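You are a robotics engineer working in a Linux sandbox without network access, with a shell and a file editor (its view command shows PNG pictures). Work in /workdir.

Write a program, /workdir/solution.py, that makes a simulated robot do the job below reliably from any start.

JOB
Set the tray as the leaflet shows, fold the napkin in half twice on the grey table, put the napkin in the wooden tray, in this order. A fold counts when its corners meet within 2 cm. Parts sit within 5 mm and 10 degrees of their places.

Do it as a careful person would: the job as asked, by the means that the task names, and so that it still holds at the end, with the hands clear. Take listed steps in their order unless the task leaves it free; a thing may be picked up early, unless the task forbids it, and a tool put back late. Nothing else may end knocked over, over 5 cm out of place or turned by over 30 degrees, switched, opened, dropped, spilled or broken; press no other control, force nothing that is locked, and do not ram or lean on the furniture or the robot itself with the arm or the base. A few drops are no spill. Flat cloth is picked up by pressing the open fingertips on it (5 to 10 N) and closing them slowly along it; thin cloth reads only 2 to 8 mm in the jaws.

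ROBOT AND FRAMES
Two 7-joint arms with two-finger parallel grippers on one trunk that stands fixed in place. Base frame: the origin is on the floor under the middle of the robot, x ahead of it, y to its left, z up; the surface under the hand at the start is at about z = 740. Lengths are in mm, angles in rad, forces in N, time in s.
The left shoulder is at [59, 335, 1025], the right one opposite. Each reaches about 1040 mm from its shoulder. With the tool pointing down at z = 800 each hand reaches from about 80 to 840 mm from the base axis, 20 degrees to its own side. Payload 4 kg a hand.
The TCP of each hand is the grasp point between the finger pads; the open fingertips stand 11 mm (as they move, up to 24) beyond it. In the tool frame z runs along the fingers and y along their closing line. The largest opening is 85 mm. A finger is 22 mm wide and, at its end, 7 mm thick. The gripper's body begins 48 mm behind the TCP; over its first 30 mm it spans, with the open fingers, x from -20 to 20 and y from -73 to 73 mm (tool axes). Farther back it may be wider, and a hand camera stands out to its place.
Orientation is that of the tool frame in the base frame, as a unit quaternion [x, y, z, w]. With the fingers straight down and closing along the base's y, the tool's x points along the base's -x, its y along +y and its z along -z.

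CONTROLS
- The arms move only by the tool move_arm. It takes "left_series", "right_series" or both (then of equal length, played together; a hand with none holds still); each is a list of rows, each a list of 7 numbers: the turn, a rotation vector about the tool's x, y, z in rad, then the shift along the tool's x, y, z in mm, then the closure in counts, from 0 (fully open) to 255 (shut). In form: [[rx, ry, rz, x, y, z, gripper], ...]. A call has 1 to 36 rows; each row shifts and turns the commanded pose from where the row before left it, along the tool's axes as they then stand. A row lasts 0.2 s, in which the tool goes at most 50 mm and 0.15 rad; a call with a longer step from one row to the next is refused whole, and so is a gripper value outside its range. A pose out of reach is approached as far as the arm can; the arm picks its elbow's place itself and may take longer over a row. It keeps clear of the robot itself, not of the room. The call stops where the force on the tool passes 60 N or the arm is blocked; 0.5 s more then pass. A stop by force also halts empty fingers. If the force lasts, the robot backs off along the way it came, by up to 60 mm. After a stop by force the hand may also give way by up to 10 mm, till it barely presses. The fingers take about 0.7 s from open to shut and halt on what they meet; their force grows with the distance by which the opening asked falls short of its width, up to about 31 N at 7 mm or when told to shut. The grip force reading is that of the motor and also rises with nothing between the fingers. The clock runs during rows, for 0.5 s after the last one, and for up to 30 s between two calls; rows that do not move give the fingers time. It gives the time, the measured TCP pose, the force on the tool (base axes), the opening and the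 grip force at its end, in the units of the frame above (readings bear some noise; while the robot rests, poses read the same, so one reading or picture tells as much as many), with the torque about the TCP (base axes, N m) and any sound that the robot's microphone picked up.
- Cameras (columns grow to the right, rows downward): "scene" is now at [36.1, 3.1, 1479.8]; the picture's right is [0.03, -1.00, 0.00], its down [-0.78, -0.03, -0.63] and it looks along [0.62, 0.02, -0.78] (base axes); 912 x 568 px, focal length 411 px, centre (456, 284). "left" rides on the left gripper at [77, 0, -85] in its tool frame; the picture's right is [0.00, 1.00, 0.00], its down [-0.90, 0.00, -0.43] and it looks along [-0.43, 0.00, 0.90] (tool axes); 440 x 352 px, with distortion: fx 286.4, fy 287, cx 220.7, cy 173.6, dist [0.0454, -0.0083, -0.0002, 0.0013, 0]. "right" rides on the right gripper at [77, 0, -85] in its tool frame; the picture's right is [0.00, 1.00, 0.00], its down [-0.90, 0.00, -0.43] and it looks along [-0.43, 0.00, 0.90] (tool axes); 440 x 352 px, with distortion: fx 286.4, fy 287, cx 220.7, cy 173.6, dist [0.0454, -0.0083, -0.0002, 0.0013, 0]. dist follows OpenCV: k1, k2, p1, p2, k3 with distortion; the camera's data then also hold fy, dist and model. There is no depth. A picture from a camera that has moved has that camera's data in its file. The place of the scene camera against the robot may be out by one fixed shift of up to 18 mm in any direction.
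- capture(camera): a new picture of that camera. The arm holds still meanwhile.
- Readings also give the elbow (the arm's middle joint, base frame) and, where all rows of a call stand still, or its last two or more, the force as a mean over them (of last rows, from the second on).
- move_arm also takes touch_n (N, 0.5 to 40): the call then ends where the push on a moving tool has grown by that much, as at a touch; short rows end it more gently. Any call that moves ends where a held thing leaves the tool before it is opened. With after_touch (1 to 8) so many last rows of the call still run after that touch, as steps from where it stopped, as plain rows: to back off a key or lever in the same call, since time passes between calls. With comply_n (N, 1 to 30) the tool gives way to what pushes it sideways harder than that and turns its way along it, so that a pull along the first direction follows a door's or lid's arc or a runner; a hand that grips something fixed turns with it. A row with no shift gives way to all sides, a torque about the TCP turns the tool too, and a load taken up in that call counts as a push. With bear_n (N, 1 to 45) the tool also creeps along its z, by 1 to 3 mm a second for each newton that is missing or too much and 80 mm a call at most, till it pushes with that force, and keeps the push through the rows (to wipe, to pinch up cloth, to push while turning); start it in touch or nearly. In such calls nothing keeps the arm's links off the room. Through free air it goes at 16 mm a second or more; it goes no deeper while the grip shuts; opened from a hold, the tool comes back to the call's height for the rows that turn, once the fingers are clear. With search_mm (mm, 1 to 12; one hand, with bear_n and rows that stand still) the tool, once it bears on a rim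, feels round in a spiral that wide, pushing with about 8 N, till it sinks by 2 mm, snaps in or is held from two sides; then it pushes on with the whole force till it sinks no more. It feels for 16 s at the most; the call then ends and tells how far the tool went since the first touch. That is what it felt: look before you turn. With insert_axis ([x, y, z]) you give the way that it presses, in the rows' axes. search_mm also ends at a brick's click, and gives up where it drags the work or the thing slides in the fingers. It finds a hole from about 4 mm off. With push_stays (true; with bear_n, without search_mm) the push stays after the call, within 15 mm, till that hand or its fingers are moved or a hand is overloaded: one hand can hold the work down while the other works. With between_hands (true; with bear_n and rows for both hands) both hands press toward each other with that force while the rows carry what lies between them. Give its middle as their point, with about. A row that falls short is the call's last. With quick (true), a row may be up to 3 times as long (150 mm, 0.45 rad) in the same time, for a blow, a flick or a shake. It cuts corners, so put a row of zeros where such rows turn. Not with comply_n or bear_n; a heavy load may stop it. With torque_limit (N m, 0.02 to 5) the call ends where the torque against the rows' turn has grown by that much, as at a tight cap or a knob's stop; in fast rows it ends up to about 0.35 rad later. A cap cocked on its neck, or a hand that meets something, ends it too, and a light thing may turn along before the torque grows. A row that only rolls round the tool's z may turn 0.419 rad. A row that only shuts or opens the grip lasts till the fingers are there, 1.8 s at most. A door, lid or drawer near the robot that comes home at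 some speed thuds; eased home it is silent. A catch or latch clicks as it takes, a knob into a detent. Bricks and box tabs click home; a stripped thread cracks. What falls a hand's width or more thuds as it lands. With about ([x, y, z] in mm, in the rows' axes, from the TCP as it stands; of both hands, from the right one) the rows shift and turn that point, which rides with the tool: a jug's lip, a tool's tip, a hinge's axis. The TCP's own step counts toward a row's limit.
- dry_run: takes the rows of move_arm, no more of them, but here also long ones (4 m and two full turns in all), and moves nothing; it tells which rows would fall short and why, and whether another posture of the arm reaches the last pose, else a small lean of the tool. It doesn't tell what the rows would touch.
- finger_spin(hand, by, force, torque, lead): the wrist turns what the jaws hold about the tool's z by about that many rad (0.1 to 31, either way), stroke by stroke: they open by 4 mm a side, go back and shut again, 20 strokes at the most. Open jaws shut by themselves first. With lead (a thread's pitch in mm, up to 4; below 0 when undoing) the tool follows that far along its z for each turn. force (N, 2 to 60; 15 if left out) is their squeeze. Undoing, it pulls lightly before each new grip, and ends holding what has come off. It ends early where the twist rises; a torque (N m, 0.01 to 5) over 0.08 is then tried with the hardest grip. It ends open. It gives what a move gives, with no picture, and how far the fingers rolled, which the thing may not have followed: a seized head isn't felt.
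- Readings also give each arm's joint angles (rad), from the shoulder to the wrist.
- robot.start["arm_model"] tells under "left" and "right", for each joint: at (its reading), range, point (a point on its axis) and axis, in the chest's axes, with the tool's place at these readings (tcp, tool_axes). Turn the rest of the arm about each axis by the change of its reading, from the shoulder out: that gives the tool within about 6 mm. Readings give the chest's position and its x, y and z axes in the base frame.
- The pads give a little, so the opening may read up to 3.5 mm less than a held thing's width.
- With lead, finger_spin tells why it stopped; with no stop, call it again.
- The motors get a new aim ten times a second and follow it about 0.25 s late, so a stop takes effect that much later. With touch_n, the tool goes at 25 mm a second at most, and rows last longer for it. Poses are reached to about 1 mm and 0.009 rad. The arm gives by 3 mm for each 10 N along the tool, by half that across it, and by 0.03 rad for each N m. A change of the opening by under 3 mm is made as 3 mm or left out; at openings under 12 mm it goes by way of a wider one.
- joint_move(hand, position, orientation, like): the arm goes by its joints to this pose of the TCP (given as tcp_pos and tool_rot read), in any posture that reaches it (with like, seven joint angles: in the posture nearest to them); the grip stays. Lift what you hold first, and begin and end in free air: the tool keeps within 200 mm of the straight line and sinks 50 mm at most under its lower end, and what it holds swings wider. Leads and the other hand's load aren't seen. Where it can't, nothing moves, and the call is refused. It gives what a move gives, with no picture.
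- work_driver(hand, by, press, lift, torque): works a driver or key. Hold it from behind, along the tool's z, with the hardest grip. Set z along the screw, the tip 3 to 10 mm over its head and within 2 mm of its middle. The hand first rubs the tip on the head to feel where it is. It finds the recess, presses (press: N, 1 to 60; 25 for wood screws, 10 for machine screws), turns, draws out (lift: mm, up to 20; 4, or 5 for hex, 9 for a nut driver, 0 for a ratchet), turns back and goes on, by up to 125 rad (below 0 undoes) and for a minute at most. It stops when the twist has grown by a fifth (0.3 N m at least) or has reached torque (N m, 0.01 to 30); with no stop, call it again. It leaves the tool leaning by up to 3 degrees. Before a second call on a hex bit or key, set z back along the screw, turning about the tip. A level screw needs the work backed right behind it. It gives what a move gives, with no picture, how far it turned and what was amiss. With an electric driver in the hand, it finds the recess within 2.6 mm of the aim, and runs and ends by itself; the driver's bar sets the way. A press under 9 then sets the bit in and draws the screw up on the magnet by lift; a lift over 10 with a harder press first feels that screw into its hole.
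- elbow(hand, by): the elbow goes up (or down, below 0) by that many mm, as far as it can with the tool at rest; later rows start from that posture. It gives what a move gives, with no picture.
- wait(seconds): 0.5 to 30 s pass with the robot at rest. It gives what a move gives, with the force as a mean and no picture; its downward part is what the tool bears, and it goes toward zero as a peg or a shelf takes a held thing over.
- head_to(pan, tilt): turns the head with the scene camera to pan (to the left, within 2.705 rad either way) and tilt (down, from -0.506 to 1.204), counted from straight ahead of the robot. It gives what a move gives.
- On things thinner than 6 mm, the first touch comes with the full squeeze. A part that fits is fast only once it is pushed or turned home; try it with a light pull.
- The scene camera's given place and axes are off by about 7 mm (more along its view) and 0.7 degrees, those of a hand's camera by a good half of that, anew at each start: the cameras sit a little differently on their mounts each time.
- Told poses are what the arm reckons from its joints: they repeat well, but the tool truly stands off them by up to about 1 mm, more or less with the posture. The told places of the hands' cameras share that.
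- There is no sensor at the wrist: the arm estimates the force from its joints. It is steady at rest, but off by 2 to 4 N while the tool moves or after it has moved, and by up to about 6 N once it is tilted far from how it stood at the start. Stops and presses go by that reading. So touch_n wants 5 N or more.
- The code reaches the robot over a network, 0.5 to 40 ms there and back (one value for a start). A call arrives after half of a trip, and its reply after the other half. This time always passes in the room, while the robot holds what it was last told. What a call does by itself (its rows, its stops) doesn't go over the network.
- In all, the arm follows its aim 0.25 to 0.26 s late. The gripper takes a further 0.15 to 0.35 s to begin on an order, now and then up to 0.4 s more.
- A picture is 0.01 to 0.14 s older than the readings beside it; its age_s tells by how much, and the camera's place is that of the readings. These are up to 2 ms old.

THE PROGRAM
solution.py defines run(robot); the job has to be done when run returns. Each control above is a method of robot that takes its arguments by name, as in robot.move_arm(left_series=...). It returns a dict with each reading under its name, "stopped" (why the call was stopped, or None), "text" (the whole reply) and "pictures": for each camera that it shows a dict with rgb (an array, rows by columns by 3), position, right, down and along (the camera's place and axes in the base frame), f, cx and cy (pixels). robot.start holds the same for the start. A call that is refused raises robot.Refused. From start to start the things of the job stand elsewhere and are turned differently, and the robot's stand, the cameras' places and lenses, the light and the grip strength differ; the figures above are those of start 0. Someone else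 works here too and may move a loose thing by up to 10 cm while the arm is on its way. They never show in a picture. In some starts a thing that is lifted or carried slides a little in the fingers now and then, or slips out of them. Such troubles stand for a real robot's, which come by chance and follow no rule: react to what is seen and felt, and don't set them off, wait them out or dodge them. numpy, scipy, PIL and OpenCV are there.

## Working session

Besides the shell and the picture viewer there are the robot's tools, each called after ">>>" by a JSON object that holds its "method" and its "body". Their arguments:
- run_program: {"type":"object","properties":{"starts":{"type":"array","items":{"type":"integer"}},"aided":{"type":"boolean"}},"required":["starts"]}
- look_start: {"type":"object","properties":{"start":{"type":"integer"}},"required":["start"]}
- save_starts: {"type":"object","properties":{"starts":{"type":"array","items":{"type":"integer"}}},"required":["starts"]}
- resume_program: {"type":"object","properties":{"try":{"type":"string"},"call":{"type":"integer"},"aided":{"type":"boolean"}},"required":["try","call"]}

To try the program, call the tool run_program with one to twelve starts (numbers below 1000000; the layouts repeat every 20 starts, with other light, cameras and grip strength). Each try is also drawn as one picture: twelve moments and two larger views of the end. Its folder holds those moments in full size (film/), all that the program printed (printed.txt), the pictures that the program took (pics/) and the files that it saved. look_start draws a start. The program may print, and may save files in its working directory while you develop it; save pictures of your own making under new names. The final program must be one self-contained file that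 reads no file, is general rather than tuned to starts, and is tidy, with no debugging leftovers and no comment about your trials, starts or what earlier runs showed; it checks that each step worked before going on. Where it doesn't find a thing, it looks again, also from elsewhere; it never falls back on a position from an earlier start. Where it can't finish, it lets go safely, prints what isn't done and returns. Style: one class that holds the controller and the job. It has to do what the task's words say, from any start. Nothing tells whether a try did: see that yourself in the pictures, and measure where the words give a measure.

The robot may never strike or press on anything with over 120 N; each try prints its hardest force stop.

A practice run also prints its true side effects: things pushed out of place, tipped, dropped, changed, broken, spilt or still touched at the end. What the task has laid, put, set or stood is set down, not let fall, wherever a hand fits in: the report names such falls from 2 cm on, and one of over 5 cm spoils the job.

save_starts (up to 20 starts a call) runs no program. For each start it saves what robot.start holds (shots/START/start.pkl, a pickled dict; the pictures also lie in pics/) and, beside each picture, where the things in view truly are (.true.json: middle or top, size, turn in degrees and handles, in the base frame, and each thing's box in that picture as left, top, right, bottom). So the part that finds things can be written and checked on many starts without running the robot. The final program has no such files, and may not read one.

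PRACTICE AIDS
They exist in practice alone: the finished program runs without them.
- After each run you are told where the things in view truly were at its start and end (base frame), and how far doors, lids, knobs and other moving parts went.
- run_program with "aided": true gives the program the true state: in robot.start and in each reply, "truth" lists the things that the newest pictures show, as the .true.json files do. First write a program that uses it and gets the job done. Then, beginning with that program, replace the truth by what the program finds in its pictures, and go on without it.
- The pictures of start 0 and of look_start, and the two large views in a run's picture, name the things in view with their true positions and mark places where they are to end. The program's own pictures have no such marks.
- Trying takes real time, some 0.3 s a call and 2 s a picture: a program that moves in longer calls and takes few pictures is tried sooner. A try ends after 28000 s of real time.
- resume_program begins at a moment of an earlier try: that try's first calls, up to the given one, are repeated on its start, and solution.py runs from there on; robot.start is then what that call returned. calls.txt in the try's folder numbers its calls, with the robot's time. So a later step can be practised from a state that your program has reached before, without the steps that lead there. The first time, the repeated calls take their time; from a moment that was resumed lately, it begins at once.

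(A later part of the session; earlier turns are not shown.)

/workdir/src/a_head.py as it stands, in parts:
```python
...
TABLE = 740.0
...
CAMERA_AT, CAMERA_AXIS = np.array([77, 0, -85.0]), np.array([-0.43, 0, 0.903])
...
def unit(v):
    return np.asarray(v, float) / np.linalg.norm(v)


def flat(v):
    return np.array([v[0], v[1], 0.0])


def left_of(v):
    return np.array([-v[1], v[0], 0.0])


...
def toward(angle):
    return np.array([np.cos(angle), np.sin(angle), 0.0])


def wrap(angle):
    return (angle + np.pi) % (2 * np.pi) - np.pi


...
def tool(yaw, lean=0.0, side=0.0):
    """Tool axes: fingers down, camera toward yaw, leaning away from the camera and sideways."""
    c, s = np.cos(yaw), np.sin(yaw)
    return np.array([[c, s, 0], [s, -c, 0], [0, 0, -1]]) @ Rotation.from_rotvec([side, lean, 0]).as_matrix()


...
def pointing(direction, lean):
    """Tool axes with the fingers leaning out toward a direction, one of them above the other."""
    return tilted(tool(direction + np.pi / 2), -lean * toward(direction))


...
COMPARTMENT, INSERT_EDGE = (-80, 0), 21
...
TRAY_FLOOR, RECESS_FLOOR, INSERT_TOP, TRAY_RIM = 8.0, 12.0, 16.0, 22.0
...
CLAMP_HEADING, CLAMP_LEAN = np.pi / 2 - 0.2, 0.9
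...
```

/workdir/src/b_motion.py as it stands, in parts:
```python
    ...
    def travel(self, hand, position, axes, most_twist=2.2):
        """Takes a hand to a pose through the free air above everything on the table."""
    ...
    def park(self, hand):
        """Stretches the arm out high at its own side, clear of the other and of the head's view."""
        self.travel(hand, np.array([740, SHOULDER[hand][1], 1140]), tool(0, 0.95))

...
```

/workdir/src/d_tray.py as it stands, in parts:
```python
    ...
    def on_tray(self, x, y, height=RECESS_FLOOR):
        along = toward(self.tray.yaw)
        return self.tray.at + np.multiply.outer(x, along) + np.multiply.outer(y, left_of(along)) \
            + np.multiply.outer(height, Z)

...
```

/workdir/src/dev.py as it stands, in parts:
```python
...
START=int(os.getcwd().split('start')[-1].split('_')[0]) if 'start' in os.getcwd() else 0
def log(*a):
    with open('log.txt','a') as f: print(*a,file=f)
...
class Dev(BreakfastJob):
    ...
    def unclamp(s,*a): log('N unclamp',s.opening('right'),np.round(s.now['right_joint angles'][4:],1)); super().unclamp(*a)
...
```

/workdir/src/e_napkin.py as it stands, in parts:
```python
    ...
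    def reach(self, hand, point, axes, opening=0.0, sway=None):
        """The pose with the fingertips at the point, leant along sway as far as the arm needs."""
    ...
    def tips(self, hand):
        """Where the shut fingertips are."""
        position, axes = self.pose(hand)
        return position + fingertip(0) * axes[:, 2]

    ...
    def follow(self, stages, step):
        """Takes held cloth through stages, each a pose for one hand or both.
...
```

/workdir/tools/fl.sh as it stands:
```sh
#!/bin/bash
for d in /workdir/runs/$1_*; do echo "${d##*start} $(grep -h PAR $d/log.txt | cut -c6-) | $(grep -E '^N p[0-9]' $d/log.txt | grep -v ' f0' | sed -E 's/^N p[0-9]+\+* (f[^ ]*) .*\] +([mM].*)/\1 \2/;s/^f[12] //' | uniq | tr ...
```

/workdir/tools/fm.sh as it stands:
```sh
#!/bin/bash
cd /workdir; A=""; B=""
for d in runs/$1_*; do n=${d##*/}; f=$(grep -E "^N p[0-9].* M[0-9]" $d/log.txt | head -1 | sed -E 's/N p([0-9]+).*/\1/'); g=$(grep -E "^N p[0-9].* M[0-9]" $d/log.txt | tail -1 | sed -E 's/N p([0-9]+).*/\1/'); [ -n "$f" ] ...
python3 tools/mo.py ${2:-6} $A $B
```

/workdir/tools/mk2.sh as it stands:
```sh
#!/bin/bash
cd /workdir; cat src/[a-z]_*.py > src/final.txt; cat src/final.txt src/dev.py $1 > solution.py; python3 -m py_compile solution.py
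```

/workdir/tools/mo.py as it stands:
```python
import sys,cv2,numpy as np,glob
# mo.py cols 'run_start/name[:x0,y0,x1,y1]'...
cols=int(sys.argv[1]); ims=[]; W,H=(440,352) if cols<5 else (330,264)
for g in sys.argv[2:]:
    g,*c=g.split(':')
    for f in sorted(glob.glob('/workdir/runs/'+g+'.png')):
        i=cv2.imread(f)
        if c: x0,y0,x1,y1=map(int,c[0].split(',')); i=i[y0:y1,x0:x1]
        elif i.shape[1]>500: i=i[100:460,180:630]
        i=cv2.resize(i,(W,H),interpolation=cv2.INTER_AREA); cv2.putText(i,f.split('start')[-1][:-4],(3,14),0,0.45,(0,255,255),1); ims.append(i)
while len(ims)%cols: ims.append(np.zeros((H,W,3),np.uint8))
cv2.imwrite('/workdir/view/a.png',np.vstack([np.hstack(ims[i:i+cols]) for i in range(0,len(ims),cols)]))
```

>>> {"method": "run_program", "body": {"starts": [220,221,222,223,224,225,226,227,228,229,230,231], "aided": true}}

```text
start 220: the program ran to its end; ended at 752 s after 365 calls; force stops 0; side effects: none; picture: runs/050_start220/film.png
truly, at the start (base frame, mm): breakfast tray middle [717.0, -252.0, 751.0], turned 100.0 degrees; egg cup middle [463.0, -140.0, 758.0], turned 90.0 degrees; boiled egg middle [499.0, 12.0, 772.0], turned 90.0 degrees; egg cup middle [531.0, -153.0, 758.0], turned 90.0 degrees; boiled egg middle [499.0, -62.0, 772.0], turned 90.0 degrees; egg spoon middle [493.0, -227.0, 748.0], turned -84.0 degrees; egg spoon middle [472.0, -289.0, 748.0], turned 102.0 degrees; salt pot middle [469.0, -373.0, 768.0], turned -24.0 degrees; pepper pot middle [415.0, -359.0, 768.0], turned 13.0 degrees; mustard pot middle [536.0, -370.0, 757.0], turned -4.0 degrees; mustard lid middle [480.0, 159.0, 754.0], turned 70.0 degrees; napkin middle [710.0, 268.0, 740.0], its own corners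 [[528.0, 395.0, 741.0], [582.0, 97.0, 741.0], [882.0, 146.0, 741.0], [827.0, 444.0, 741.0]], 100% lying open; grey table top [747.0, 34.0, 740.0], turned 90.0 degrees; wooden tray top [731.0, -330.0, 748.0], turned 100.0 degrees; pulp holder middle [499.0, -25.0, 749.0], turned 90.0 degrees
truly, at the end (base frame, mm): breakfast tray middle [717.0, -252.0, 751.0], turned 100.0 degrees; boiled egg middle [778.0, -177.0, 796.0], turned 64.0 degrees; boiled egg middle [706.0, -190.0, 796.0], turned 64.0 degrees; mustard lid middle [613.0, -117.0, 793.0], turned 36.0 degrees; napkin middle [726.0, -321.0, 752.0], its own corners [[647.0, -257.0, 752.0], [649.0, -257.0, 751.0], [645.0, -256.0, 749.0], [651.0, -257.0, 749.0]], 27% lying open; grey table top [747.0, 34.0, 740.0], turned 90.0 degrees

start 221: the program ran to its end; ended at 732 s after 349 calls; force stops 0; side effects: none; picture: runs/050_start221/film.png
truly, at the start (base frame, mm): breakfast tray middle [617.0, -150.0, 751.0], turned -84.0 degrees; egg cup middle [313.0, -157.0, 758.0], turned -180.0 degrees; boiled egg middle [379.0, 13.0, 772.0], turned 82.0 degrees; egg cup middle [415.0, -150.0, 758.0], turned -52.0 degrees; boiled egg middle [375.0, 215.0, 768.0], turned -179.0 degrees; egg spoon middle [311.0, -405.0, 748.0], turned 0.0 degrees; egg spoon middle [369.0, -254.0, 748.0], turned 90.0 degrees; salt pot middle [442.0, -372.0, 768.0], turned -102.0 degrees; pepper pot middle [362.0, -354.0, 768.0], turned 79.0 degrees; mustard pot middle [426.0, -319.0, 757.0], turned 95.0 degrees; mustard lid middle [357.0, 143.0, 754.0], turned -23.0 degrees; napkin middle [594.0, 258.0, 740.0], its own corners [[428.0, 405.0, 741.0], [447.0, 103.0, 741.0], [750.0, 117.0,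 741.0], [731.0, 418.0, 741.0]], 100% lying open; grey table top [647.0, 34.0, 740.0], turned 90.0 degrees; wooden tray top [608.0, -70.0, 748.0], turned -84.0 degrees; pulp holder middle [374.0, -24.0, 749.0], turned 82.0 degrees
truly, at the end (base frame, mm): breakfast tray middle [617.0, -150.0, 751.0], turned -84.0 degrees; boiled egg middle [553.0, -220.0, 796.0], turned 48.0 degrees; boiled egg middle [626.0, -212.0, 796.0], turned 129.0 degrees; mustard lid middle [712.0, -291.0, 793.0], turned -83.0 degrees; napkin middle [602.0, -62.0, 751.0], its own corners [[527.0, 3.0, 752.0], [529.0, 2.0, 751.0], [525.0, 9.0, 750.0], [529.0, 8.0, 749.0]], 28% lying open; grey table top [647.0, 34.0, 740.0], turned 90.0 degrees; wooden tray top [608.0, -70.0, 748.0], turned -84.0 degrees

start 222: the program ran to its end; ended at 754 s after 346 calls; force stops 0; side effects: none; picture: runs/050_start222/film.png
truly, at the start (base frame, mm): breakfast tray middle [723.0, -246.0, 751.0], turned 87.0 degrees; egg cup middle [459.0, -159.0, 758.0], turned 90.0 degrees; boiled egg middle [490.0, -4.0, 772.0], turned 68.0 degrees; egg cup middle [531.0, -153.0, 758.0], turned 90.0 degrees; boiled egg middle [662.0, 8.0, 768.0], turned 123.0 degrees; egg spoon middle [497.0, -217.0, 748.0], turned -89.0 degrees; egg spoon middle [479.0, -279.0, 748.0], turned -95.0 degrees; salt pot middle [550.0, -377.0, 768.0], turned 169.0 degrees; pepper pot middle [434.0, -357.0, 768.0], turned 46.0 degrees; mustard pot middle [491.0, -345.0, 757.0], turned 95.0 degrees; mustard lid middle [473.0, 147.0, 754.0], turned 60.0 degrees; napkin middle [712.0, 258.0, 740.0], its own corners [[587.0, 441.0, 741.0], [533.0, 143.0, 741.0], [830.0, 83.0, 741.0], [885.0, 381.0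, 741.0]], 100% lying open; grey table top [747.0, 34.0, 740.0], turned 90.0 degrees; wooden tray top [719.0, -326.0, 748.0], turned 87.0 degrees; pulp holder middle [476.0, -38.0, 749.0], turned 68.0 degrees
truly, at the end (base frame, mm): breakfast tray middle [723.0, -246.0, 751.0], turned 87.0 degrees; egg cup middle [725.0, -182.0, 770.0], turned 73.0 degrees; boiled egg middle [799.0, -187.0, 796.0], turned 43.0 degrees; egg cup middle [799.0, -188.0, 770.0], turned 82.0 degrees; boiled egg middle [726.0, -182.0, 796.0], turned 115.0 degrees; egg spoon middle [766.0, -130.0, 760.0], turned 87.0 degrees; mustard lid middle [654.0, -93.0, 793.0], turned 52.0 degrees; napkin middle [719.0, -324.0, 752.0], its own corners [[667.0, -239.0, 753.0], [668.0, -244.0, 752.0], [666.0, -232.0, 750.0], [670.0, -233.0, 749.0]], 28% lying open; grey table top [747.0, 34.0, 740.0], turned 90.0 degrees

start 223: the program ran to its end; ended at 694 s after 338 calls; force stops 0; side effects: none; picture: runs/050_start223/film.png
truly, at the start (base frame, mm): breakfast tray middle [603.0, -129.0, 751.0], turned -91.0 degrees; egg cup middle [537.0, -404.0, 758.0], turned 169.0 degrees; boiled egg middle [355.0, 156.0, 768.0], turned 179.0 degrees; egg cup middle [406.0, -152.0, 758.0], turned 102.0 degrees; boiled egg middle [369.0, -68.0, 772.0], turned 92.0 degrees; egg spoon middle [354.0, -217.0, 748.0], turned 82.0 degrees; egg spoon middle [395.0, -265.0, 748.0], turned -88.0 degrees; salt pot middle [369.0, -375.0, 768.0], turned -112.0 degrees; pepper pot middle [370.0, -316.0, 768.0], turned -131.0 degrees; mustard pot middle [435.0, -346.0, 757.0], turned -53.0 degrees; mustard lid middle [302.0, 86.0, 754.0], turned -159.0 degrees; napkin middle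 [601.0, 273.0, 740.0], its own corners [[424.0, 407.0, 741.0], [466.0, 108.0, 741.0], [768.0, 144.0, 741.0], [726.0, 443.0, 741.0]], 100% lying open; grey table top [647.0, 34.0, 740.0], turned 90.0 degrees; wooden tray top [604.0, -49.0, 748.0], turned -91.0 degrees; pulp holder middle [368.0, -31.0, 749.0], turned 92.0 degrees; breakfast leaflet middle [853.0, -161.0, 873.0], turned -87.0 degrees
truly, at the end (base frame, mm): breakfast tray middle [603.0, -130.0, 751.0], turned -91.0 degrees; napkin middle [600.0, -41.0, 752.0], its own corners [[532.0, 30.0, 752.0], [535.0, 29.0, 751.0], [533.0, 41.0, 750.0], [538.0, 39.0, 749.0]], 28% lying open; grey table top [647.0, 34.0, 740.0], turned 90.0 degrees; wooden tray top [604.0, -50.0, 748.0], turned -91.0 degrees

start 224: the program ran to its end; ended at 623 s after 308 calls; force stops 0; side effects: none; picture: runs/050_start224/film.png
truly, at the start (base frame, mm): breakfast tray middle [572.0, -165.0, 751.0], turned -84.0 degrees; egg cup middle [310.0, -127.0, 758.0], turned 23.0 degrees; boiled egg middle [369.0, 46.0, 772.0], turned 89.0 degrees; egg cup middle [399.0, -145.0, 758.0], turned 91.0 degrees; boiled egg middle [289.0, 62.0, 768.0], turned -154.0 degrees; egg spoon middle [369.0, -223.0, 748.0], turned -90.0 degrees; egg spoon middle [355.0, -280.0, 748.0], turned -89.0 degrees; salt pot middle [351.0, -337.0, 768.0], turned 45.0 degrees; pepper pot middle [273.0, -414.0, 768.0], turned 68.0 degrees; mustard pot middle [371.0, -397.0, 757.0], turned 17.0 degrees; mustard lid middle [305.0, 192.0, 754.0], turned 4.0 degrees; napkin middle [570.0, 256.0, 740.0], its own corners [[405.0, 405.0, 741.0], [421.0, 103.0, 741.0], [725.0, 113.0, 741.0], [709.0, 415.0, 741.0]], 100%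 lying open; grey table top [597.0, 34.0, 740.0], turned 90.0 degrees; wooden tray top [564.0, -86.0, 748.0], turned -84.0 degrees; breakfast leaflet middle [828.0, -180.0, 873.0], turned -91.0 degrees; pulp holder middle [368.0, 9.0, 749.0], turned 89.0 degrees
truly, at the end (base frame, mm): breakfast tray middle [572.0, -165.0, 751.0], turned -84.0 degrees; boiled egg middle [506.0, -233.0, 796.0], turned 46.0 degrees; napkin middle [554.0, -77.0, 752.0], its own corners [[478.0, -11.0, 750.0], [470.0, -18.0, 749.0], [484.0, -6.0, 749.0], [490.0, -4.0, 749.0]], 28% lying open; grey table top [597.0, 34.0, 740.0], turned 90.0 degrees; wooden tray top [564.0, -85.0, 748.0], turned -84.0 degrees

start 225: the program ran to its end; ended at 657 s after 319 calls; force stops 0; side effects: none; picture: runs/050_start225/film.png
truly, at the start (base frame, mm): breakfast tray middle [644.0, -90.0, 751.0], turned 87.0 degrees; egg cup middle [410.0, -52.0, 758.0], turned 84.0 degrees; boiled egg middle [449.0, 97.0, 772.0], turned 69.0 degrees; egg cup middle [481.0, -54.0, 758.0], turned 90.0 degrees; boiled egg middle [412.0, 276.0, 768.0], turned -155.0 degrees; egg spoon middle [445.0, -116.0, 748.0], turned -92.0 degrees; egg spoon middle [436.0, -166.0, 748.0], turned -96.0 degrees; salt pot middle [449.0, -222.0, 768.0], turned 5.0 degrees; pepper pot middle [387.0, -270.0, 768.0], turned -178.0 degrees; mustard pot middle [452.0, -294.0, 757.0], turned -106.0 degrees; mustard lid middle [411.0, 200.0, 754.0], turned -10.0 degrees; napkin middle [635.0, 379.0, 740.0], its own corners [[461.0, 516.0, 741.0], [497.0, 216.0, 741.0], [799.0, 247.0, 741.0], [763.0, 547.0, 741.0]], 100% lying open; grey table top [697.0, 134.0, 740.0], turned 90.0 degrees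; wooden tray top [640.0, -170.0, 748.0], turned 87.0 degrees; pulp holder middle [436.0, 62.0, 749.0], turned 69.0 degrees
truly, at the end (base frame, mm): breakfast tray middle [644.0, -90.0, 751.0], turned 87.0 degrees; boiled egg middle [720.0, -31.0, 796.0], turned 41.0 degrees; boiled egg middle [646.0, -27.0, 796.0], turned 171.0 degrees; mustard lid middle [573.0, 62.0, 793.0], turned -41.0 degrees; napkin middle [631.0, -164.0, 752.0], its own corners [[568.0, -79.0, 749.0], [567.0, -83.0, 749.0], [579.0, -79.0, 750.0], [584.0, -81.0, 749.0]], 27% lying open; grey table top [697.0, 134.0, 740.0], turned 90.0 degrees

start 226: the program ran to its end; ended at 664 s after 329 calls; force stops 0; side effects: none; picture: runs/050_start226/film.png
truly, at the start (base frame, mm): breakfast tray middle [580.0, -93.0, 751.0], turned 93.0 degrees; egg cup middle [398.0, -15.0, 758.0], turned 114.0 degrees; boiled egg middle [313.0, 108.0, 772.0], turned 85.0 degrees; egg cup middle [374.0, -98.0, 758.0], turned 99.0 degrees; boiled egg middle [306.0, 34.0, 772.0], turned 85.0 degrees; egg spoon middle [320.0, -165.0, 748.0], turned -84.0 degrees; egg spoon middle [323.0, -381.0, 748.0], turned 171.0 degrees; salt pot middle [334.0, -277.0, 768.0], turned -170.0 degrees; pepper pot middle [419.0, -210.0, 768.0], turned -90.0 degrees; mustard pot middle [393.0, -312.0, 757.0], turned 60.0 degrees; mustard lid middle [308.0, 180.0, 754.0], turned -77.0 degrees; napkin middle [512.0, 347.0, 740.0], its own corners [[354.0, 503.0, 741.0], [357.0, 200.0, 741.0], [660.0, 198.0, 741.0], [657.0, 500.0, 741.0]], 100% lying open; grey table top [597.0, 84.0, 740.0], turned 90.0 degrees; wooden tray top [584.0, -173.0, 748.0], turned 93.0 degrees; pulp holder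 middle [309.0, 71.0, 749.0], turned 85.0 degrees; breakfast leaflet middle [827.0, -97.0, 873.0], turned -92.0 degrees
truly, at the end (base frame, mm): breakfast tray middle [580.0, -93.0, 751.0], turned 93.0 degrees; egg cup middle [649.0, -26.0, 770.0], turned 98.0 degrees; napkin middle [577.0, -170.0, 752.0], its own corners [[508.0, -93.0, 751.0], [505.0, -93.0, 750.0], [510.0, -96.0, 749.0], [515.0, -97.0, 749.0]], 27% lying open; grey table top [597.0, 84.0, 740.0], turned 90.0 degrees

start 227: the program ran to its end; ended at 727 s after 358 calls; force stops 0; side effects: none; picture: runs/050_start227/film.png
truly, at the start (base frame, mm): breakfast tray middle [738.0, -137.0, 751.0], turned -88.0 degrees; egg cup middle [564.0, -81.0, 758.0], turned 61.0 degrees; boiled egg middle [480.0, 39.0, 772.0], turned 93.0 degrees; egg cup middle [471.0, -121.0, 758.0], turned 69.0 degrees; boiled egg middle [484.0, -35.0, 772.0], turned 93.0 degrees; egg spoon middle [493.0, -193.0, 748.0], turned -94.0 degrees; egg spoon middle [516.0, -247.0, 748.0], turned -89.0 degrees; salt pot middle [565.0, -369.0, 768.0], turned -133.0 degrees; pepper pot middle [497.0, -316.0, 768.0], turned 82.0 degrees; mustard pot middle [500.0, -376.0, 757.0], turned -2.0 degrees; mustard lid middle [459.0, 127.0, 754.0], turned -15.0 degrees; napkin middle [715.0, 256.0, 740.0], its own corners [[585.0, 436.0, 741.0], [538.0, 137.0, 741.0], [838.0, 84.0, 741.0], [884.0, 383.0, 741.0]], 100% lying open; grey table top [747.0, 34.0, 740.0], turned 90.0 degrees; wooden tray top [736.0, -57.0, 748.0], turned -88.0 degrees; pulp holder middle [482.0, 2.0, 749.0], turned 93.0 degrees
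truly, at the end (base frame, mm): breakfast tray middle [738.0, -137.0, 751.0], turned -88.0 degrees; egg cup middle [668.0, -203.0, 770.0], turned 44.0 degrees; boiled egg middle [668.0, -202.0, 796.0], turned 55.0 degrees; boiled egg middle [742.0, -200.0, 796.0], turned 67.0 degrees; mustard lid middle [822.0, -285.0, 793.0], turned -65.0 degrees; napkin middle [731.0, -47.0, 757.0], its own corners [[657.0, 13.0, 751.0], [659.0, 12.0, 751.0], [657.0, 21.0, 750.0], [659.0, 17.0, 749.0]], 25% lying open; wooden tray top [735.0, -57.0, 748.0], turned -88.0 degrees

start 228: the program ran to its end; ended at 709 s after 348 calls; force stops 0; side effects: none; picture: runs/050_start228/film.png
truly, at the start (base frame, mm): breakfast tray middle [635.0, -83.0, 751.0], turned -87.0 degrees; egg cup middle [359.0, -103.0, 758.0], turned 90.0 degrees; boiled egg middle [372.0, 47.0, 772.0], turned 110.0 degrees; egg cup middle [437.0, -108.0, 758.0], turned 85.0 degrees; boiled egg middle [397.0, -23.0, 772.0], turned 110.0 degrees; egg spoon middle [410.0, -165.0, 748.0], turned -93.0 degrees; egg spoon middle [346.0, -247.0, 748.0], turned 22.0 degrees; salt pot middle [433.0, -264.0, 768.0], turned 97.0 degrees; pepper pot middle [520.0, -342.0, 768.0], turned -120.0 degrees; mustard pot middle [360.0, -338.0, 757.0], turned -166.0 degrees; mustard lid middle [342.0, 256.0, 754.0], turned -36.0 degrees; napkin middle [562.0, 340.0, 740.0], its own corners [[389.0, 479.0, 741.0], [422.0, 179.0, 741.0], [725.0, 207.0, 741.0], [691.0, 507.0, 741.0]], 100% lying open; grey table top [647.0, 84.0, 740.0], turned 90.0 degrees; wooden tray top [630.0, -3.0, 748.0], turned -87.0 degrees; pulp holder middle [385.0, 12.0, 749.0], turned 110.0 degrees; breakfast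 leaflet middle [876.0, -116.0, 873.0], turned -90.0 degrees
truly, at the end (base frame, mm): breakfast tray middle [635.0, -83.0, 751.0], turned -87.0 degrees; boiled egg middle [641.0, -145.0, 796.0], turned 75.0 degrees; boiled egg middle [566.0, -150.0, 796.0], turned 84.0 degrees; napkin middle [625.0, 2.0, 753.0], its own corners [[549.0, 71.0, 750.0], [548.0, 70.0, 749.0], [556.0, 73.0, 749.0], [562.0, 73.0, 749.0]], 26% lying open; grey table top [647.0, 84.0, 740.0], turned 90.0 degrees; wooden tray top [630.0, -3.0, 748.0], turned -87.0 degrees

start 229: the program ran to its end; ended at 824 s after 375 calls; force stops 0; side effects: none; picture: runs/050_start229/film.png
truly, at the start (base frame, mm): breakfast tray middle [732.0, -154.0, 751.0], turned -92.0 degrees; egg cup middle [449.0, -113.0, 758.0], turned -99.0 degrees; boiled egg middle [538.0, 18.0, 772.0], turned 93.0 degrees; egg cup middle [558.0, -134.0, 758.0], turned 99.0 degrees; boiled egg middle [543.0, -56.0, 772.0], turned 93.0 degrees; egg spoon middle [519.0, -205.0, 748.0], turned -99.0 degrees; egg spoon middle [494.0, -260.0, 748.0], turned -90.0 degrees; salt pot middle [466.0, -349.0, 768.0], turned -73.0 degrees; pepper pot middle [473.0, -405.0, 768.0], turned -174.0 degrees; mustard pot middle [570.0, -339.0, 757.0], turned -60.0 degrees; mustard lid middle [474.0, 97.0, 754.0], turned -102.0 degrees; napkin middle [697.0, 264.0, 740.0], its own corners [[605.0, 465.0, 741.0], [501.0, 181.0, 741.0], [784.0, 71.0, 741.0], [888.0, 355.0, 741.0]], 100% lying open; grey table top [747.0, 34.0, 740.0], turned 90.0 degrees; wooden tray top [735.0, -74.0, 748.0], turned -92.0 degrees; pulp holder middle [540.0, -19.0, 749.0], turned 93.0 degrees
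truly, at the end (base frame, mm): breakfast tray middle [732.0, -154.0, 751.0], turned -92.0 degrees; egg cup middle [732.0, -215.0, 770.0], turned -116.0 degrees; boiled egg middle [732.0, -215.0, 796.0], turned 68.0 degrees; egg cup middle [657.0, -212.0, 770.0], turned 48.0 degrees; boiled egg middle [657.0, -212.0, 796.0], turned -156.0 degrees; egg spoon middle [693.0, -310.0, 760.0], turned -92.0 degrees; mustard lid middle [804.0, -306.0, 793.0], turned -139.0 degrees; napkin middle [730.0, -67.0, 755.0], its own corners [[666.0, 14.0, 749.0], [667.0, 13.0, 749.0], [683.0, 16.0, 750.0], [684.0, 14.0, 749.0]], 26% lying open; grey table top [747.0, 34.0, 740.0], turned 90.0 degrees

start 230: the program ran to its end; ended at 703 s after 349 calls; force stops 0; side effects: none; picture: runs/050_start230/film.png
truly, at the start (base frame, mm): breakfast tray middle [565.0, -252.0, 751.0], turned -87.0 degrees; egg cup middle [305.0, -129.0, 758.0], turned 85.0 degrees; boiled egg middle [323.0, 38.0, 772.0], turned 117.0 degrees; egg cup middle [389.0, -147.0, 758.0], turned 82.0 degrees; boiled egg middle [357.0, -28.0, 772.0], turned 117.0 degrees; egg spoon middle [323.0, -211.0, 748.0], turned -97.0 degrees; egg spoon middle [324.0, -263.0, 748.0], turned -89.0 degrees; salt pot middle [266.0, -346.0, 768.0], turned 148.0 degrees; pepper pot middle [339.0, -336.0, 768.0], turned -153.0 degrees; mustard pot middle [394.0, -398.0, 757.0], turned 138.0 degrees; mustard lid middle [491.0, 25.0, 754.0], turned -176.0 degrees; napkin middle [532.0, 280.0, 740.0], its own corners [[361.0, 422.0, 741.0], [390.0, 121.0, 741.0], [693.0, 144.0, 741.0], [664.0, 445.0, 741.0]], 100% lying open; grey table top [597.0, 34.0, 740.0], turned 90.0 degrees; wooden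 tray top [561.0, -172.0, 748.0], turned -87.0 degrees; pulp holder middle [340.0, 5.0, 749.0], turned 117.0 degrees; breakfast leaflet middle [830.0, -83.0, 873.0], turned -91.0 degrees
truly, at the end (base frame, mm): breakfast tray middle [565.0, -252.0, 751.0], turned -87.0 degrees; mustard lid middle [650.0, -398.0, 793.0], turned 130.0 degrees; napkin middle [554.0, -169.0, 753.0], its own corners [[485.0, -93.0, 750.0], [484.0, -95.0, 750.0], [491.0, -95.0, 749.0], [497.0, -95.0, 749.0]], 26% lying open; grey table top [597.0, 34.0, 740.0], turned 90.0 degrees

start 231: the program ran to its end; ended at 639 s after 318 calls; force stops 0; side effects: none; picture: runs/050_start231/film.png
truly, at the start (base frame, mm): breakfast tray middle [612.0, -140.0, 751.0], turned -97.0 degrees; egg cup middle [347.0, -126.0, 758.0], turned 89.0 degrees; boiled egg middle [404.0, 36.0, 772.0], turned 81.0 degrees; egg cup middle [426.0, -120.0, 758.0], turned 74.0 degrees; boiled egg middle [392.0, -37.0, 772.0], turned 81.0 degrees; egg spoon middle [368.0, -216.0, 748.0], turned -96.0 degrees; egg spoon middle [399.0, -262.0, 748.0], turned -92.0 degrees; salt pot middle [415.0, -379.0, 768.0], turned -39.0 degrees; pepper pot middle [329.0, -402.0, 768.0], turned 175.0 degrees; mustard pot middle [341.0, -324.0, 757.0], turned -32.0 degrees; mustard lid middle [350.0, 147.0, 754.0], turned -135.0 degrees; napkin middle [577.0, 242.0, 740.0], its own corners [[417.0, 396.0, 741.0], [424.0, 93.0, 741.0], [727.0, 94.0, 741.0], [721.0, 397.0, 741.0]], 100% lying open; grey table top [647.0, 34.0, 740.0], turned 90.0 degrees; wooden tray top [621.0, -60.0, 748.0], turned -97.0 degrees; pulp holder middle [398.0, 0.0, 749.0], turned 81.0 degrees; breakfast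 leaflet middle [870.0, -178.0, 873.0], turned -90.0 degrees
truly, at the end (base frame, mm): breakfast tray middle [612.0, -140.0, 751.0], turned -97.0 degrees; boiled egg middle [533.0, -193.0, 796.0], turned 56.0 degrees; egg cup middle [533.0, -193.0, 770.0], turned 57.0 degrees; boiled egg middle [606.0, -202.0, 796.0], turned 56.0 degrees; napkin middle [621.0, -53.0, 751.0], its own corners [[559.0, 29.0, 750.0], [558.0, 28.0, 750.0], [565.0, 31.0, 750.0], [569.0, 29.0, 749.0]], 27% lying open; grey table top [647.0, 34.0, 740.0], turned 90.0 degrees; wooden tray top [621.0, -60.0, 748.0], turned -97.0 degrees
```

```bash
cd /workdir; tools/fl.sh 050; for d in runs/050_*; do echo "${d##*start} $(grep ^SET $d/log.txt | sed -E 's/SET [a-z ]+ off \[ *([-0-9.]+) +([-0-9.]+) *\] z \[?([0-9.]+),? *([0-9.]+)\]? tilt ([0-9.]+)/\1,\2:\5/' | tr '\n' ' ') $(grep -cE 'SEEK' $d/log.txt) $(grep -cE 'MISS|SLIDE' $d/log.txt)"; done; tools/fm.sh 050 6
```

```text
220  | m7,7|m6,6|m7,7|M16 AB-10,-2|M7 AB-2,1|M6 AB0,0| 
221  | m6,8|m6,7|M17 AB-11,2|M8 AB3,0|M8 AB1,-6| 
222  | m6,8|m6,7|m5,7|M18 AB-8,6|M14 AB8,-7|M12 AB0,-9| 
223  | m5,6|m6,7|m6,6|M20 AB-10,6|M11 AB7,-1|M12 AB-2,-10| 
224  | m6,8|m6,7|m5,7|M14 AB-4,4|M13 AB2,4|M24 AB-13,-10| 
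225  | m6,7|m7,7|M13 AB-5,2|M8 AB2,-3|M17 AB-14,-1| 
226  | m6,7|m5,7|m7,7|M9 AB3,-4|M10 AB-5,-4|M11 AB-6,-6|M10 AB-6,4| 
227  | m6,7|m6,6|M13 AB-6,4|M8 AB2,-1|M9 AB0,-6| 
228  | m5,7|m6,6|m5,6|M9 AB-4,-4|M11 AB-2,-8|M13 AB-4,-10|M14 AB-10,-2| 
229  | m7,8|m6,7|M10 AB-2,-2|M19 AB4,-15|M19 AB2,-16|M18 AB-17,-2| 
230  | m6,8|m6,6|m5,7|M12 AB-5,-4|M14 AB-2,-10|M13 AB-4,-10|M13 AB-10,1| 
231  | m5,8|m6,6|m5,7|M12 AB-7,-1|M12 AB2,-9|M11 AB-8,-2| 
220 -0.9,0.2:0 -0.8,-1.:0 -0.4,0.5:0 -0.7,0.8:0 -0.3,1.1:0 -0.6,-0.2:0 0.5,0.4:0 -0.1,-0.:0 0.5,0.4:0 1.5,-0.4:0  1 1
221 -0.3,0.7:0 -0.9,0.1:0 0.8,0.3:0 1.1,-0.2:0 0.2,0.4:0 0.6,-0.3:0 0.1,-0.3:0 -0.2,0.1:0 -0.1,0.2:0 -0.7,-0.2:0  1 0
222 -1.4,-1.4:0 -0.3,-1.3:0 -1.3,-1.3:0 0.,-2.3:0 -1.5,0.1:0 -1.,-0.7:0 -0.2,-0.7:0 -1.1,-0.6:0 2.2,-1.8:0 2.5,-0.8:0  1 1
223 -0.8,-1.2:0 -0.8,0.:0 -0.4,-0.6:0 0.8,-0.8:0 -0.9,-0.3:0 -0.2,-0.2:0 0.4,-0.3:0 0.1,-0.5:0 -1.1,0.1:0 -0.2,0.1:0  1 1
224 0.5,-0.9:0 -0.2,0.:0 0.1,-0.4:0 0.3,-0.2:0 -0.6,-0.1:0 1.1,-0.5:0 0.5,0.6:0 -0.2,-0.8:0 0.,0.4:0 -0.3,-0.2:0  0 0
225 -0.3,0.6:0 0.6,0.6:0 0.2,-0.1:0 0.1,-0.3:0 0.7,0.5:0 -0.2,0.2:0 0.7,-0.4:0 0.5,-0.4:0 2.5,-0.6:0 -0.3,0.9:0  0 0
226 0.5,0.3:0 1.,0.2:0 0.4,1.2:0 -0.1,-0.7:0 -0.,0.9:0 0.7,0.9:0 0.7,0.3:0 -0.2,-0.5:1 0.4,-0.5:0 0.1,0.2:0  0 0
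227 -0.8,0.1:0 -1.8,1.:0 0.1,1.3:0 -0.8,1.7:0 -0.,1.1:0 -1.3,0.2:0 -0.3,0.7:0 -1.,1.:1 -2.3,1.2:0 -2.3,1.2:0  1 1
228 -0.2,-1.1:0 0.2,0.1:0 0.3,-1.1:0 0.9,0.2:0 1.5,0.3:0 0.5,0.3:0 0.8,0.6:0 0.4,-0.6:0 0.9,-0.2:0 -0.6,-0.3:0  1 1
229 -0.7,0.7:0 0.6,0.1:0 0.9,0.2:0 -0.4,0.3:0 0.7,0.5:0 -0.7,0.5:0 0.1,0.:0 0.2,-0.4:0 -1.9,-0.:0 -0.1,-0.4:0  1 0
230 -0.5,0.1:0 -1.2,0.9:0 -0.,-0.1:0 -1.6,0.6:0 -1.2,-0.4:0 -2.3,-1.5:0 -1.8,0.7:0 -2.4,0.8:0 -3.1,0.3:0 -1.8,0.5:0  0 0
231 0.7,-0.:0 0.,0.6:0 0.7,-0.3:0 0.6,-0.9:0 -0.9,-0.3:0 -0.7,-0.3:0 -0.6,-0.9:1 -0.5,0.2:0 -1.5,-0.6:0 -0.5,0.2:0  0 0
```

View /workdir/view/a.png

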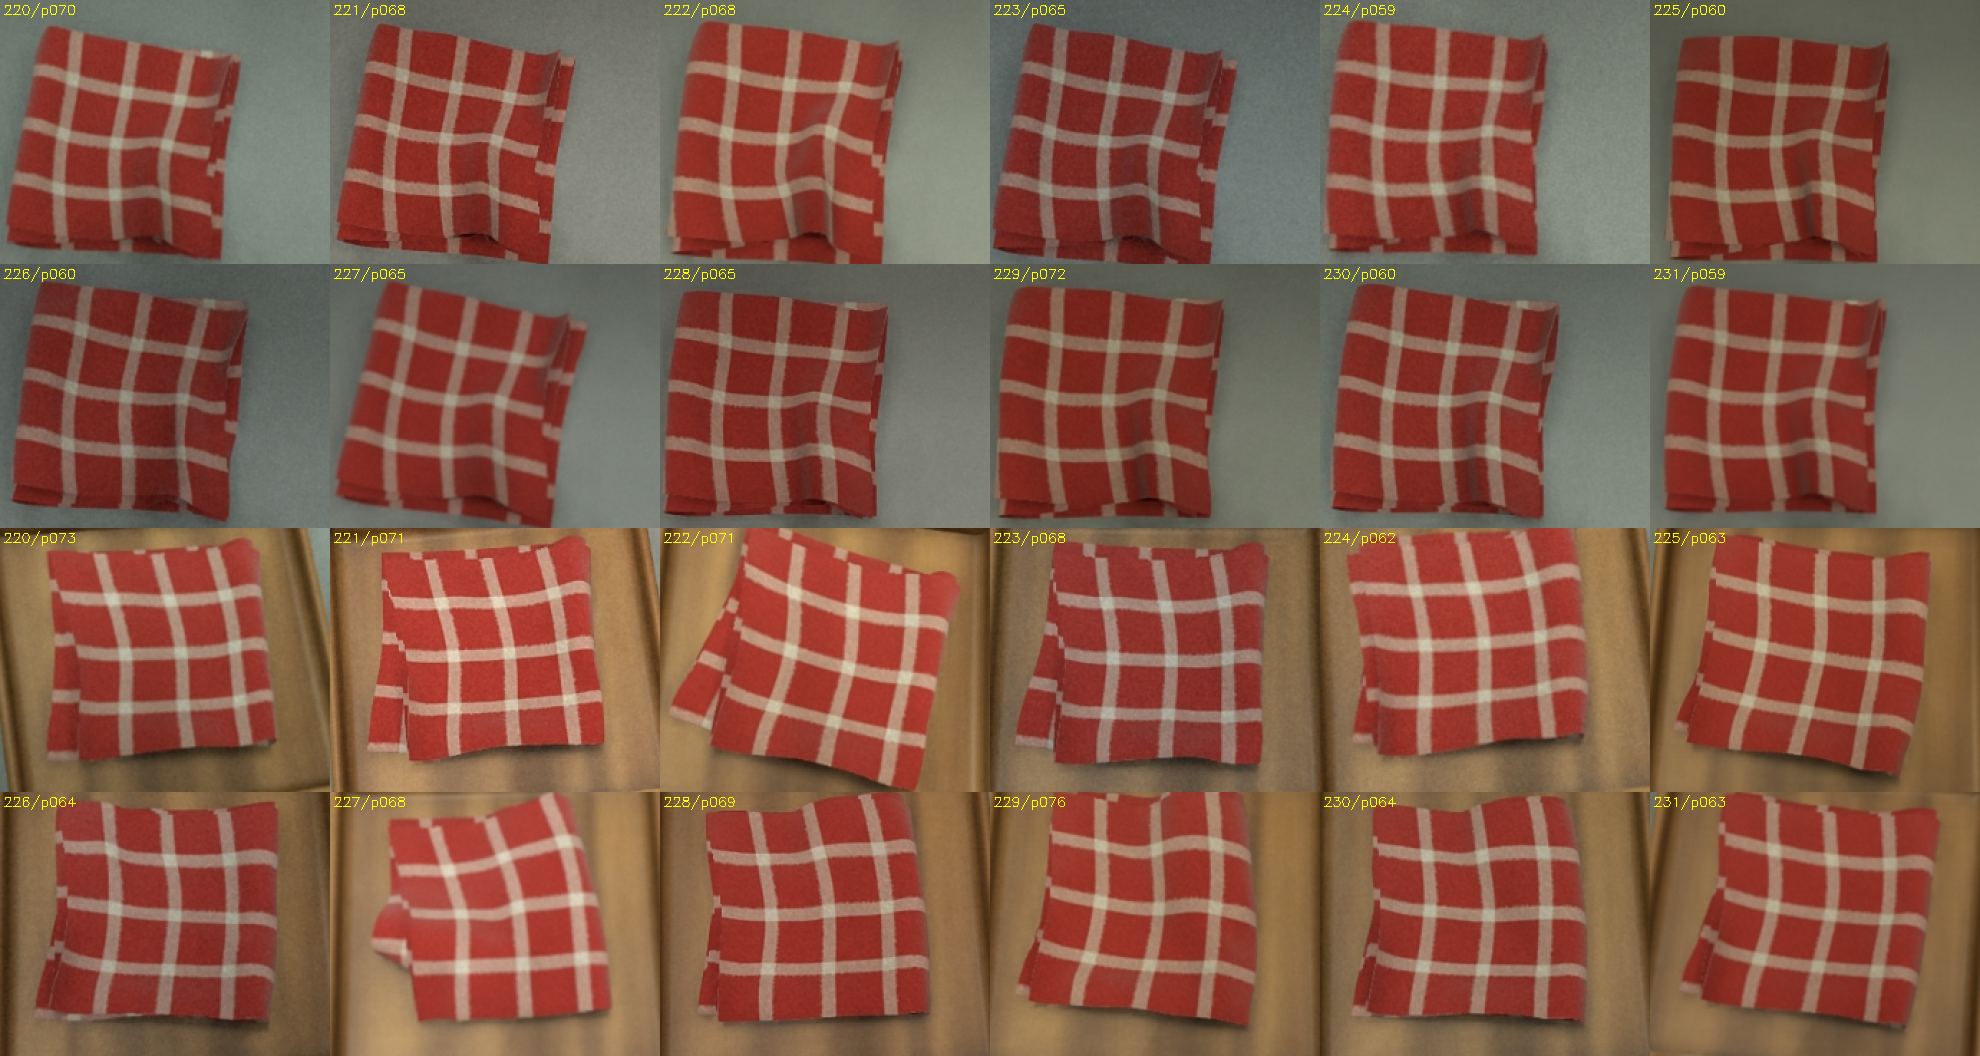

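```bash
cd /workdir; cat runs/050_*/printed.txt | cut -c1-200; cat tools/fm.sh; grep -hE "^N " runs/050_start224/log.txt | cut -c1-110
```

```text
#!/bin/bash
cd /workdir; A=""; B=""
for d in runs/$1_*; do n=${d##*/}; f=$(grep -E "^N p[0-9].* M[0-9]" $d/log.txt | head -1 | sed -E 's/N p([0-9]+).*/\1/'); g=$(grep -E "^N p[0-9].* M[0-9]" $d/log.txt | tail -1 | sed -E 's/N p([0-9]+).*/\1/'); [ -n "$f" ] && A="$A $(printf "$n/p%03d:125,10,355,194" $f)" && B="$B $(printf "$n/p%03d:105,15,335,199" $g)"; done
python3 tools/mo.py ${2:-6} $A $B
N p53 f0 [315 260] 0.03 [304 304 301 301] 
N pinch True 2.1 2.1
N p55 f1 [199 197] -0.01 [308 306 148 150]  m6,8
N pinch True 4.4
N p56 f1 [186 201] 0.03 [307 288 140 149]  m6,7
N p57 f1 [132 222] 0.03 [304 289 144 150]  m5,7
N clamp True 2.1 [  5 -32   1 -29]
N unclamp 2.1 [ 0.1 -0.2 -0.1]
N p59 f2 [207 229] -0.06 [142 148 167 158]  M14 AB-4,4
N p60 f2 [ 40 215] 0.05 [154 157 149 151]  M13 AB2,4
N clamp True 3.2 [  6 -42  -4 -44   9 -33   7 -25]
N unclamp 3.2 [0.1 0.2 0.6]
N p62 f2 [302 -74] 0.12 [155 159 156 158]  M24 AB-13,-10
```

```bash
cd /workdir; ls -lt exp bak | head -40 | cut -c24-; cat exp/n4.py; for r in $(seq -w 10 50); do echo -n "$r:$(ls -d runs/0${r}_* 2>/dev/null| wc -l) "; done; grep -hE "^N clamp" runs/050_*/log.txt | paste - - | cut -c1-120
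```

```text
t   940 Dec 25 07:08 t1.py
t    96 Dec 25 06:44 v.py
t  1422 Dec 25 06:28 n4.py
t   103 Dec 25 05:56 n3.py
t   945 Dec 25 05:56 cal2.py
t  1310 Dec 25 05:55 kin2.py
t  1908 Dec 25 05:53 kin.py
t  1025 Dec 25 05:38 n2.py
t  1073 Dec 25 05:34 nm.py
t   213 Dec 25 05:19 n1.py
t 11443 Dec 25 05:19 nb.py
t 10502 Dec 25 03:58 nb_old.py
t  1862 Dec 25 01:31 d1.py
t  2225 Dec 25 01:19 e15.py
t   140 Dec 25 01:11 j.py
t  2059 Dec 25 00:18 e14.py
t   392 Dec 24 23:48 e13.py
t   507 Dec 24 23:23 e12.py
t   435 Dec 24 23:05 e9.py
t   915 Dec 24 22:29 e11.py
t   608 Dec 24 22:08 e10.py
t   323 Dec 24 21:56 e8.py
t  2139 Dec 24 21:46 e7.py
t  1372 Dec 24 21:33 e6.py
t  1796 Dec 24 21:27 e5.py
t  1444 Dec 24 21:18 e4.py
t  1463 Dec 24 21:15 e3.py
t  1303 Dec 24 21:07 e2.py
t  1518 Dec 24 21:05 e1.py



t 4096 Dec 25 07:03 src_048
import glob
def quick(s):
    s.robot.quiet=1; T=lambda n:[t for t in s.robot.start['truth'] if t['name']==n]
    fs=sorted(glob.glob('/workdir/runs/0[34]*_start%d/p0[01]*.pkl'%START)); ks=[pickle.load(open(f,'rb')) for f in fs]
    k=[k for k in ks if k['camera']=='right' and k['mount'].any()][-1]; s.mount['right']=k['mount']; s.grey['right']=k['grey']
    s.front=T('grey table')[0]['top'][0]-345; t=T('breakfast tray')[0]; h=T('pulp holder')[0]
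    s.learn_grey([s.picture('scene')],(s.front+20,-350),(s.front+130,400))
    s.tray=Record(at=np.r_[t['centre'][:2],TABLE],yaw=np.radians(t['yaw'])); s.holder=Record(kind='holder',at=np.r_[h['centre'][:2],TABLE],yaw=np.radians(h['yaw'])); lane=h['centre'][1]+100
    jobs=[(np.array(T('mustard lid')[0]['centre']),752,s.on_tray(135,0,33),12)]
    jobs+=[(np.array(e['centre']),e['centre'][2]-10,s.on_tray(62,2-74*i,29),43) for i,e in enumerate(T('boiled egg'))]
    s.park('left')
    for c,z,q,w in jobs:
        if c[1]<lane-90: continue
        R=tool(heading(c-SHOULDER['right']),0.3); p=np.r_[c[:2],z]-fingertip(w)*R[:,2]
        s.travel('right',p+Z*150,R); s.go('right',(p+Z*60,R,w+25),(p,),(None,None,w-8,4),(p+Z*100,),step=35)
        R=tool(0,0.3); p=q-fingertip(w)*R[:,2]; s.go('right',(p+Z*80,R),(p,),(None,None,w+25,4),(p+Z*100,),(None,None,OPEN),step=35)
    s.park('right'); s.find_things=s.set_tray=lambda:0
def main(s):
    quick(s); s.run()
AWAY=False
10:1 11:6 12:2 13:6 14:1 15:6 16:12 17:12 18:12 19:12 20:11 21:1 22:1 23:1 24:1 25:1 26:1 27:1 28:1 29:12 30:12 31:3 32:12 33:10 34:8 35:6 36:6 37:4 38:4 39:8 40:8 41:8 42:6 43:8 44:4 45:4 46:8 47:8 48:8 49:4 50:12 N clamp True 1.9 [  7 -30   1 -34]	N clamp True 3.2 [ 11 -34  10 -28   9 -33   6 -25]
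N clamp True 1.9 [  5 -32   0 -31]	N clamp True 3.1 [  7 -37   7 -31  12 -35   8 -28]
N clamp True 2.1 [  5 -36   0 -31]	N clamp True 3.7 [ 10 -24   5 -20  12 -27  10 -20]
N clamp True 2.0 [  7 -31   2 -30]	N clamp True 3.5 [  3 -37   4 -30  12 -34   8 -27]
N clamp True 2.1 [  5 -32   1 -29]	N clamp True 3.2 [  6 -42  -4 -44   9 -33   7 -25]
N clamp True 2.0 [  6 -32   2 -29]	N clamp True 3.2 [  5 -44   2 -39  10 -28   6 -21]
N clamp True 2.0 [  3 -31   0 -28]	N clamp True 3.2 [  8 -41   6 -36   4 -30  -1 -25]
N clamp True 1.9 [  9 -32   5 -29]	N clamp True 3.2 [  3 -38   3 -31   8 -35   4 -28]
N clamp True 2.1 [  7 -31   4 -29]	N clamp True 3.2 [  6 -39   4 -36   4 -28   0 -22]
N clamp True 2.0 [  8 -31   3 -28]	N clamp True 2.8 [  7 -38   5 -35  13 -21   8 -16]
N clamp True 1.9 [  8 -33   4 -30]	N clamp True 3.2 [  6 -40   3 -37   4 -29   1 -22]
N clamp True 2.0 [  6 -32   2 -29]	N clamp True 3.2 [  5 -37   3 -36   9 -29   4 -22]
```

```bash
cd /workdir; sed -i "s#runs/0\[34\]\*_start#runs/050_start#; s/yaw=np.radians(h\['yaw'\]))/yaw=np.radians(h['yaw']),tilt=0)/" exp/n4.py
cat > exp/o1.py <<'E'
def lay(self):
    def stage(point, direction, lean):
        return {"right": self.reach("right", point, pointing(direction, lean))}
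    def snap():
        self.robot.capture(camera='left'); log('O p%d'%(self.robot.k-1))
    hang, start = 185, flat(self.tips("right")) + TABLE * Z
    aloft = start + 70 * unit(X + Y) + (hang + 110) * Z
    self.follow([stage(start + x * unit(X + Y) + height * Z, CLAMP_HEADING, CLAMP_LEAN)
                 for x, height in ((15, 35), (60, 130))] + [stage(aloft, 1.15, 1.1)], 18)
    self.travel("right", *stage(aloft, 0.7, 0.5)["right"])
    yaw = wrap(2 * self.tray.yaw + np.pi) / 2
    end = self.on_tray(*COMPARTMENT, TRAY_FLOOR) - 38 * toward(yaw) + 66 * left_of(toward(yaw))
    arc = ((hang + 12, hang + 100, 0.3), (hang + 12, hang + 10, 0.3), (hang, hang, 0.3),
           (hang - 45, hang - 35, 0.3), (105,112,0.36),(65,75,0.43),(20, 32, 0.5), (0, 12, 0.5))
    stages = [stage(end + x * toward(yaw - np.pi / 4) + height * Z, yaw - 0.2, lean) for x, height, lean in arc]
    self.follow(stages[:2], 22)
    c=self.on_tray(*COMPARTMENT,70); eye=c+(OBS if True else 0); d=unit(c-eye)
    best=min(((np.linalg.norm(R@CAMERA_AXIS-d)+0.1*abs(l),y,l) for y in np.arange(-3.1,3.1,0.05) for l in np.arange(0.5,1.9,0.05) for R in [tool(y,l)])); R=tool(*best[1:])
    self.travel('left',eye-R@CAMERA_AT,R); snap()
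    for s in stages[2:]: self.follow([s],13); snap()
    self.unclamp(*[height * Z - x * toward(yaw - 0.2) for x, height in ((25, 6), (50, 35), (50, 90))]); snap(); self.park('left')
Dev.lay_in_tray=lay
OBS=np.array([-230,200,110.]) if START%2 else np.array([60,300,110.])
E
tools/mk2.sh "exp/n4.py exp/o1.py"; cat tools/mo.py
```

```text
import sys,cv2,numpy as np,glob
# mo.py cols 'run_start/name[:x0,y0,x1,y1]'...
cols=int(sys.argv[1]); ims=[]; W,H=(440,352) if cols<5 else (330,264)
for g in sys.argv[2:]:
    g,*c=g.split(':')
    for f in sorted(glob.glob('/workdir/runs/'+g+'.png')):
        i=cv2.imread(f)
        if c: x0,y0,x1,y1=map(int,c[0].split(',')); i=i[y0:y1,x0:x1]
        elif i.shape[1]>500: i=i[100:460,180:630]
        i=cv2.resize(i,(W,H),interpolation=cv2.INTER_AREA); cv2.putText(i,f.split('start')[-1][:-4],(3,14),0,0.45,(0,255,255),1); ims.append(i)
while len(ims)%cols: ims.append(np.zeros((H,W,3),np.uint8))
cv2.imwrite('/workdir/view/a.png',np.vstack([np.hstack(ims[i:i+cols]) for i in range(0,len(ims),cols)]))
```

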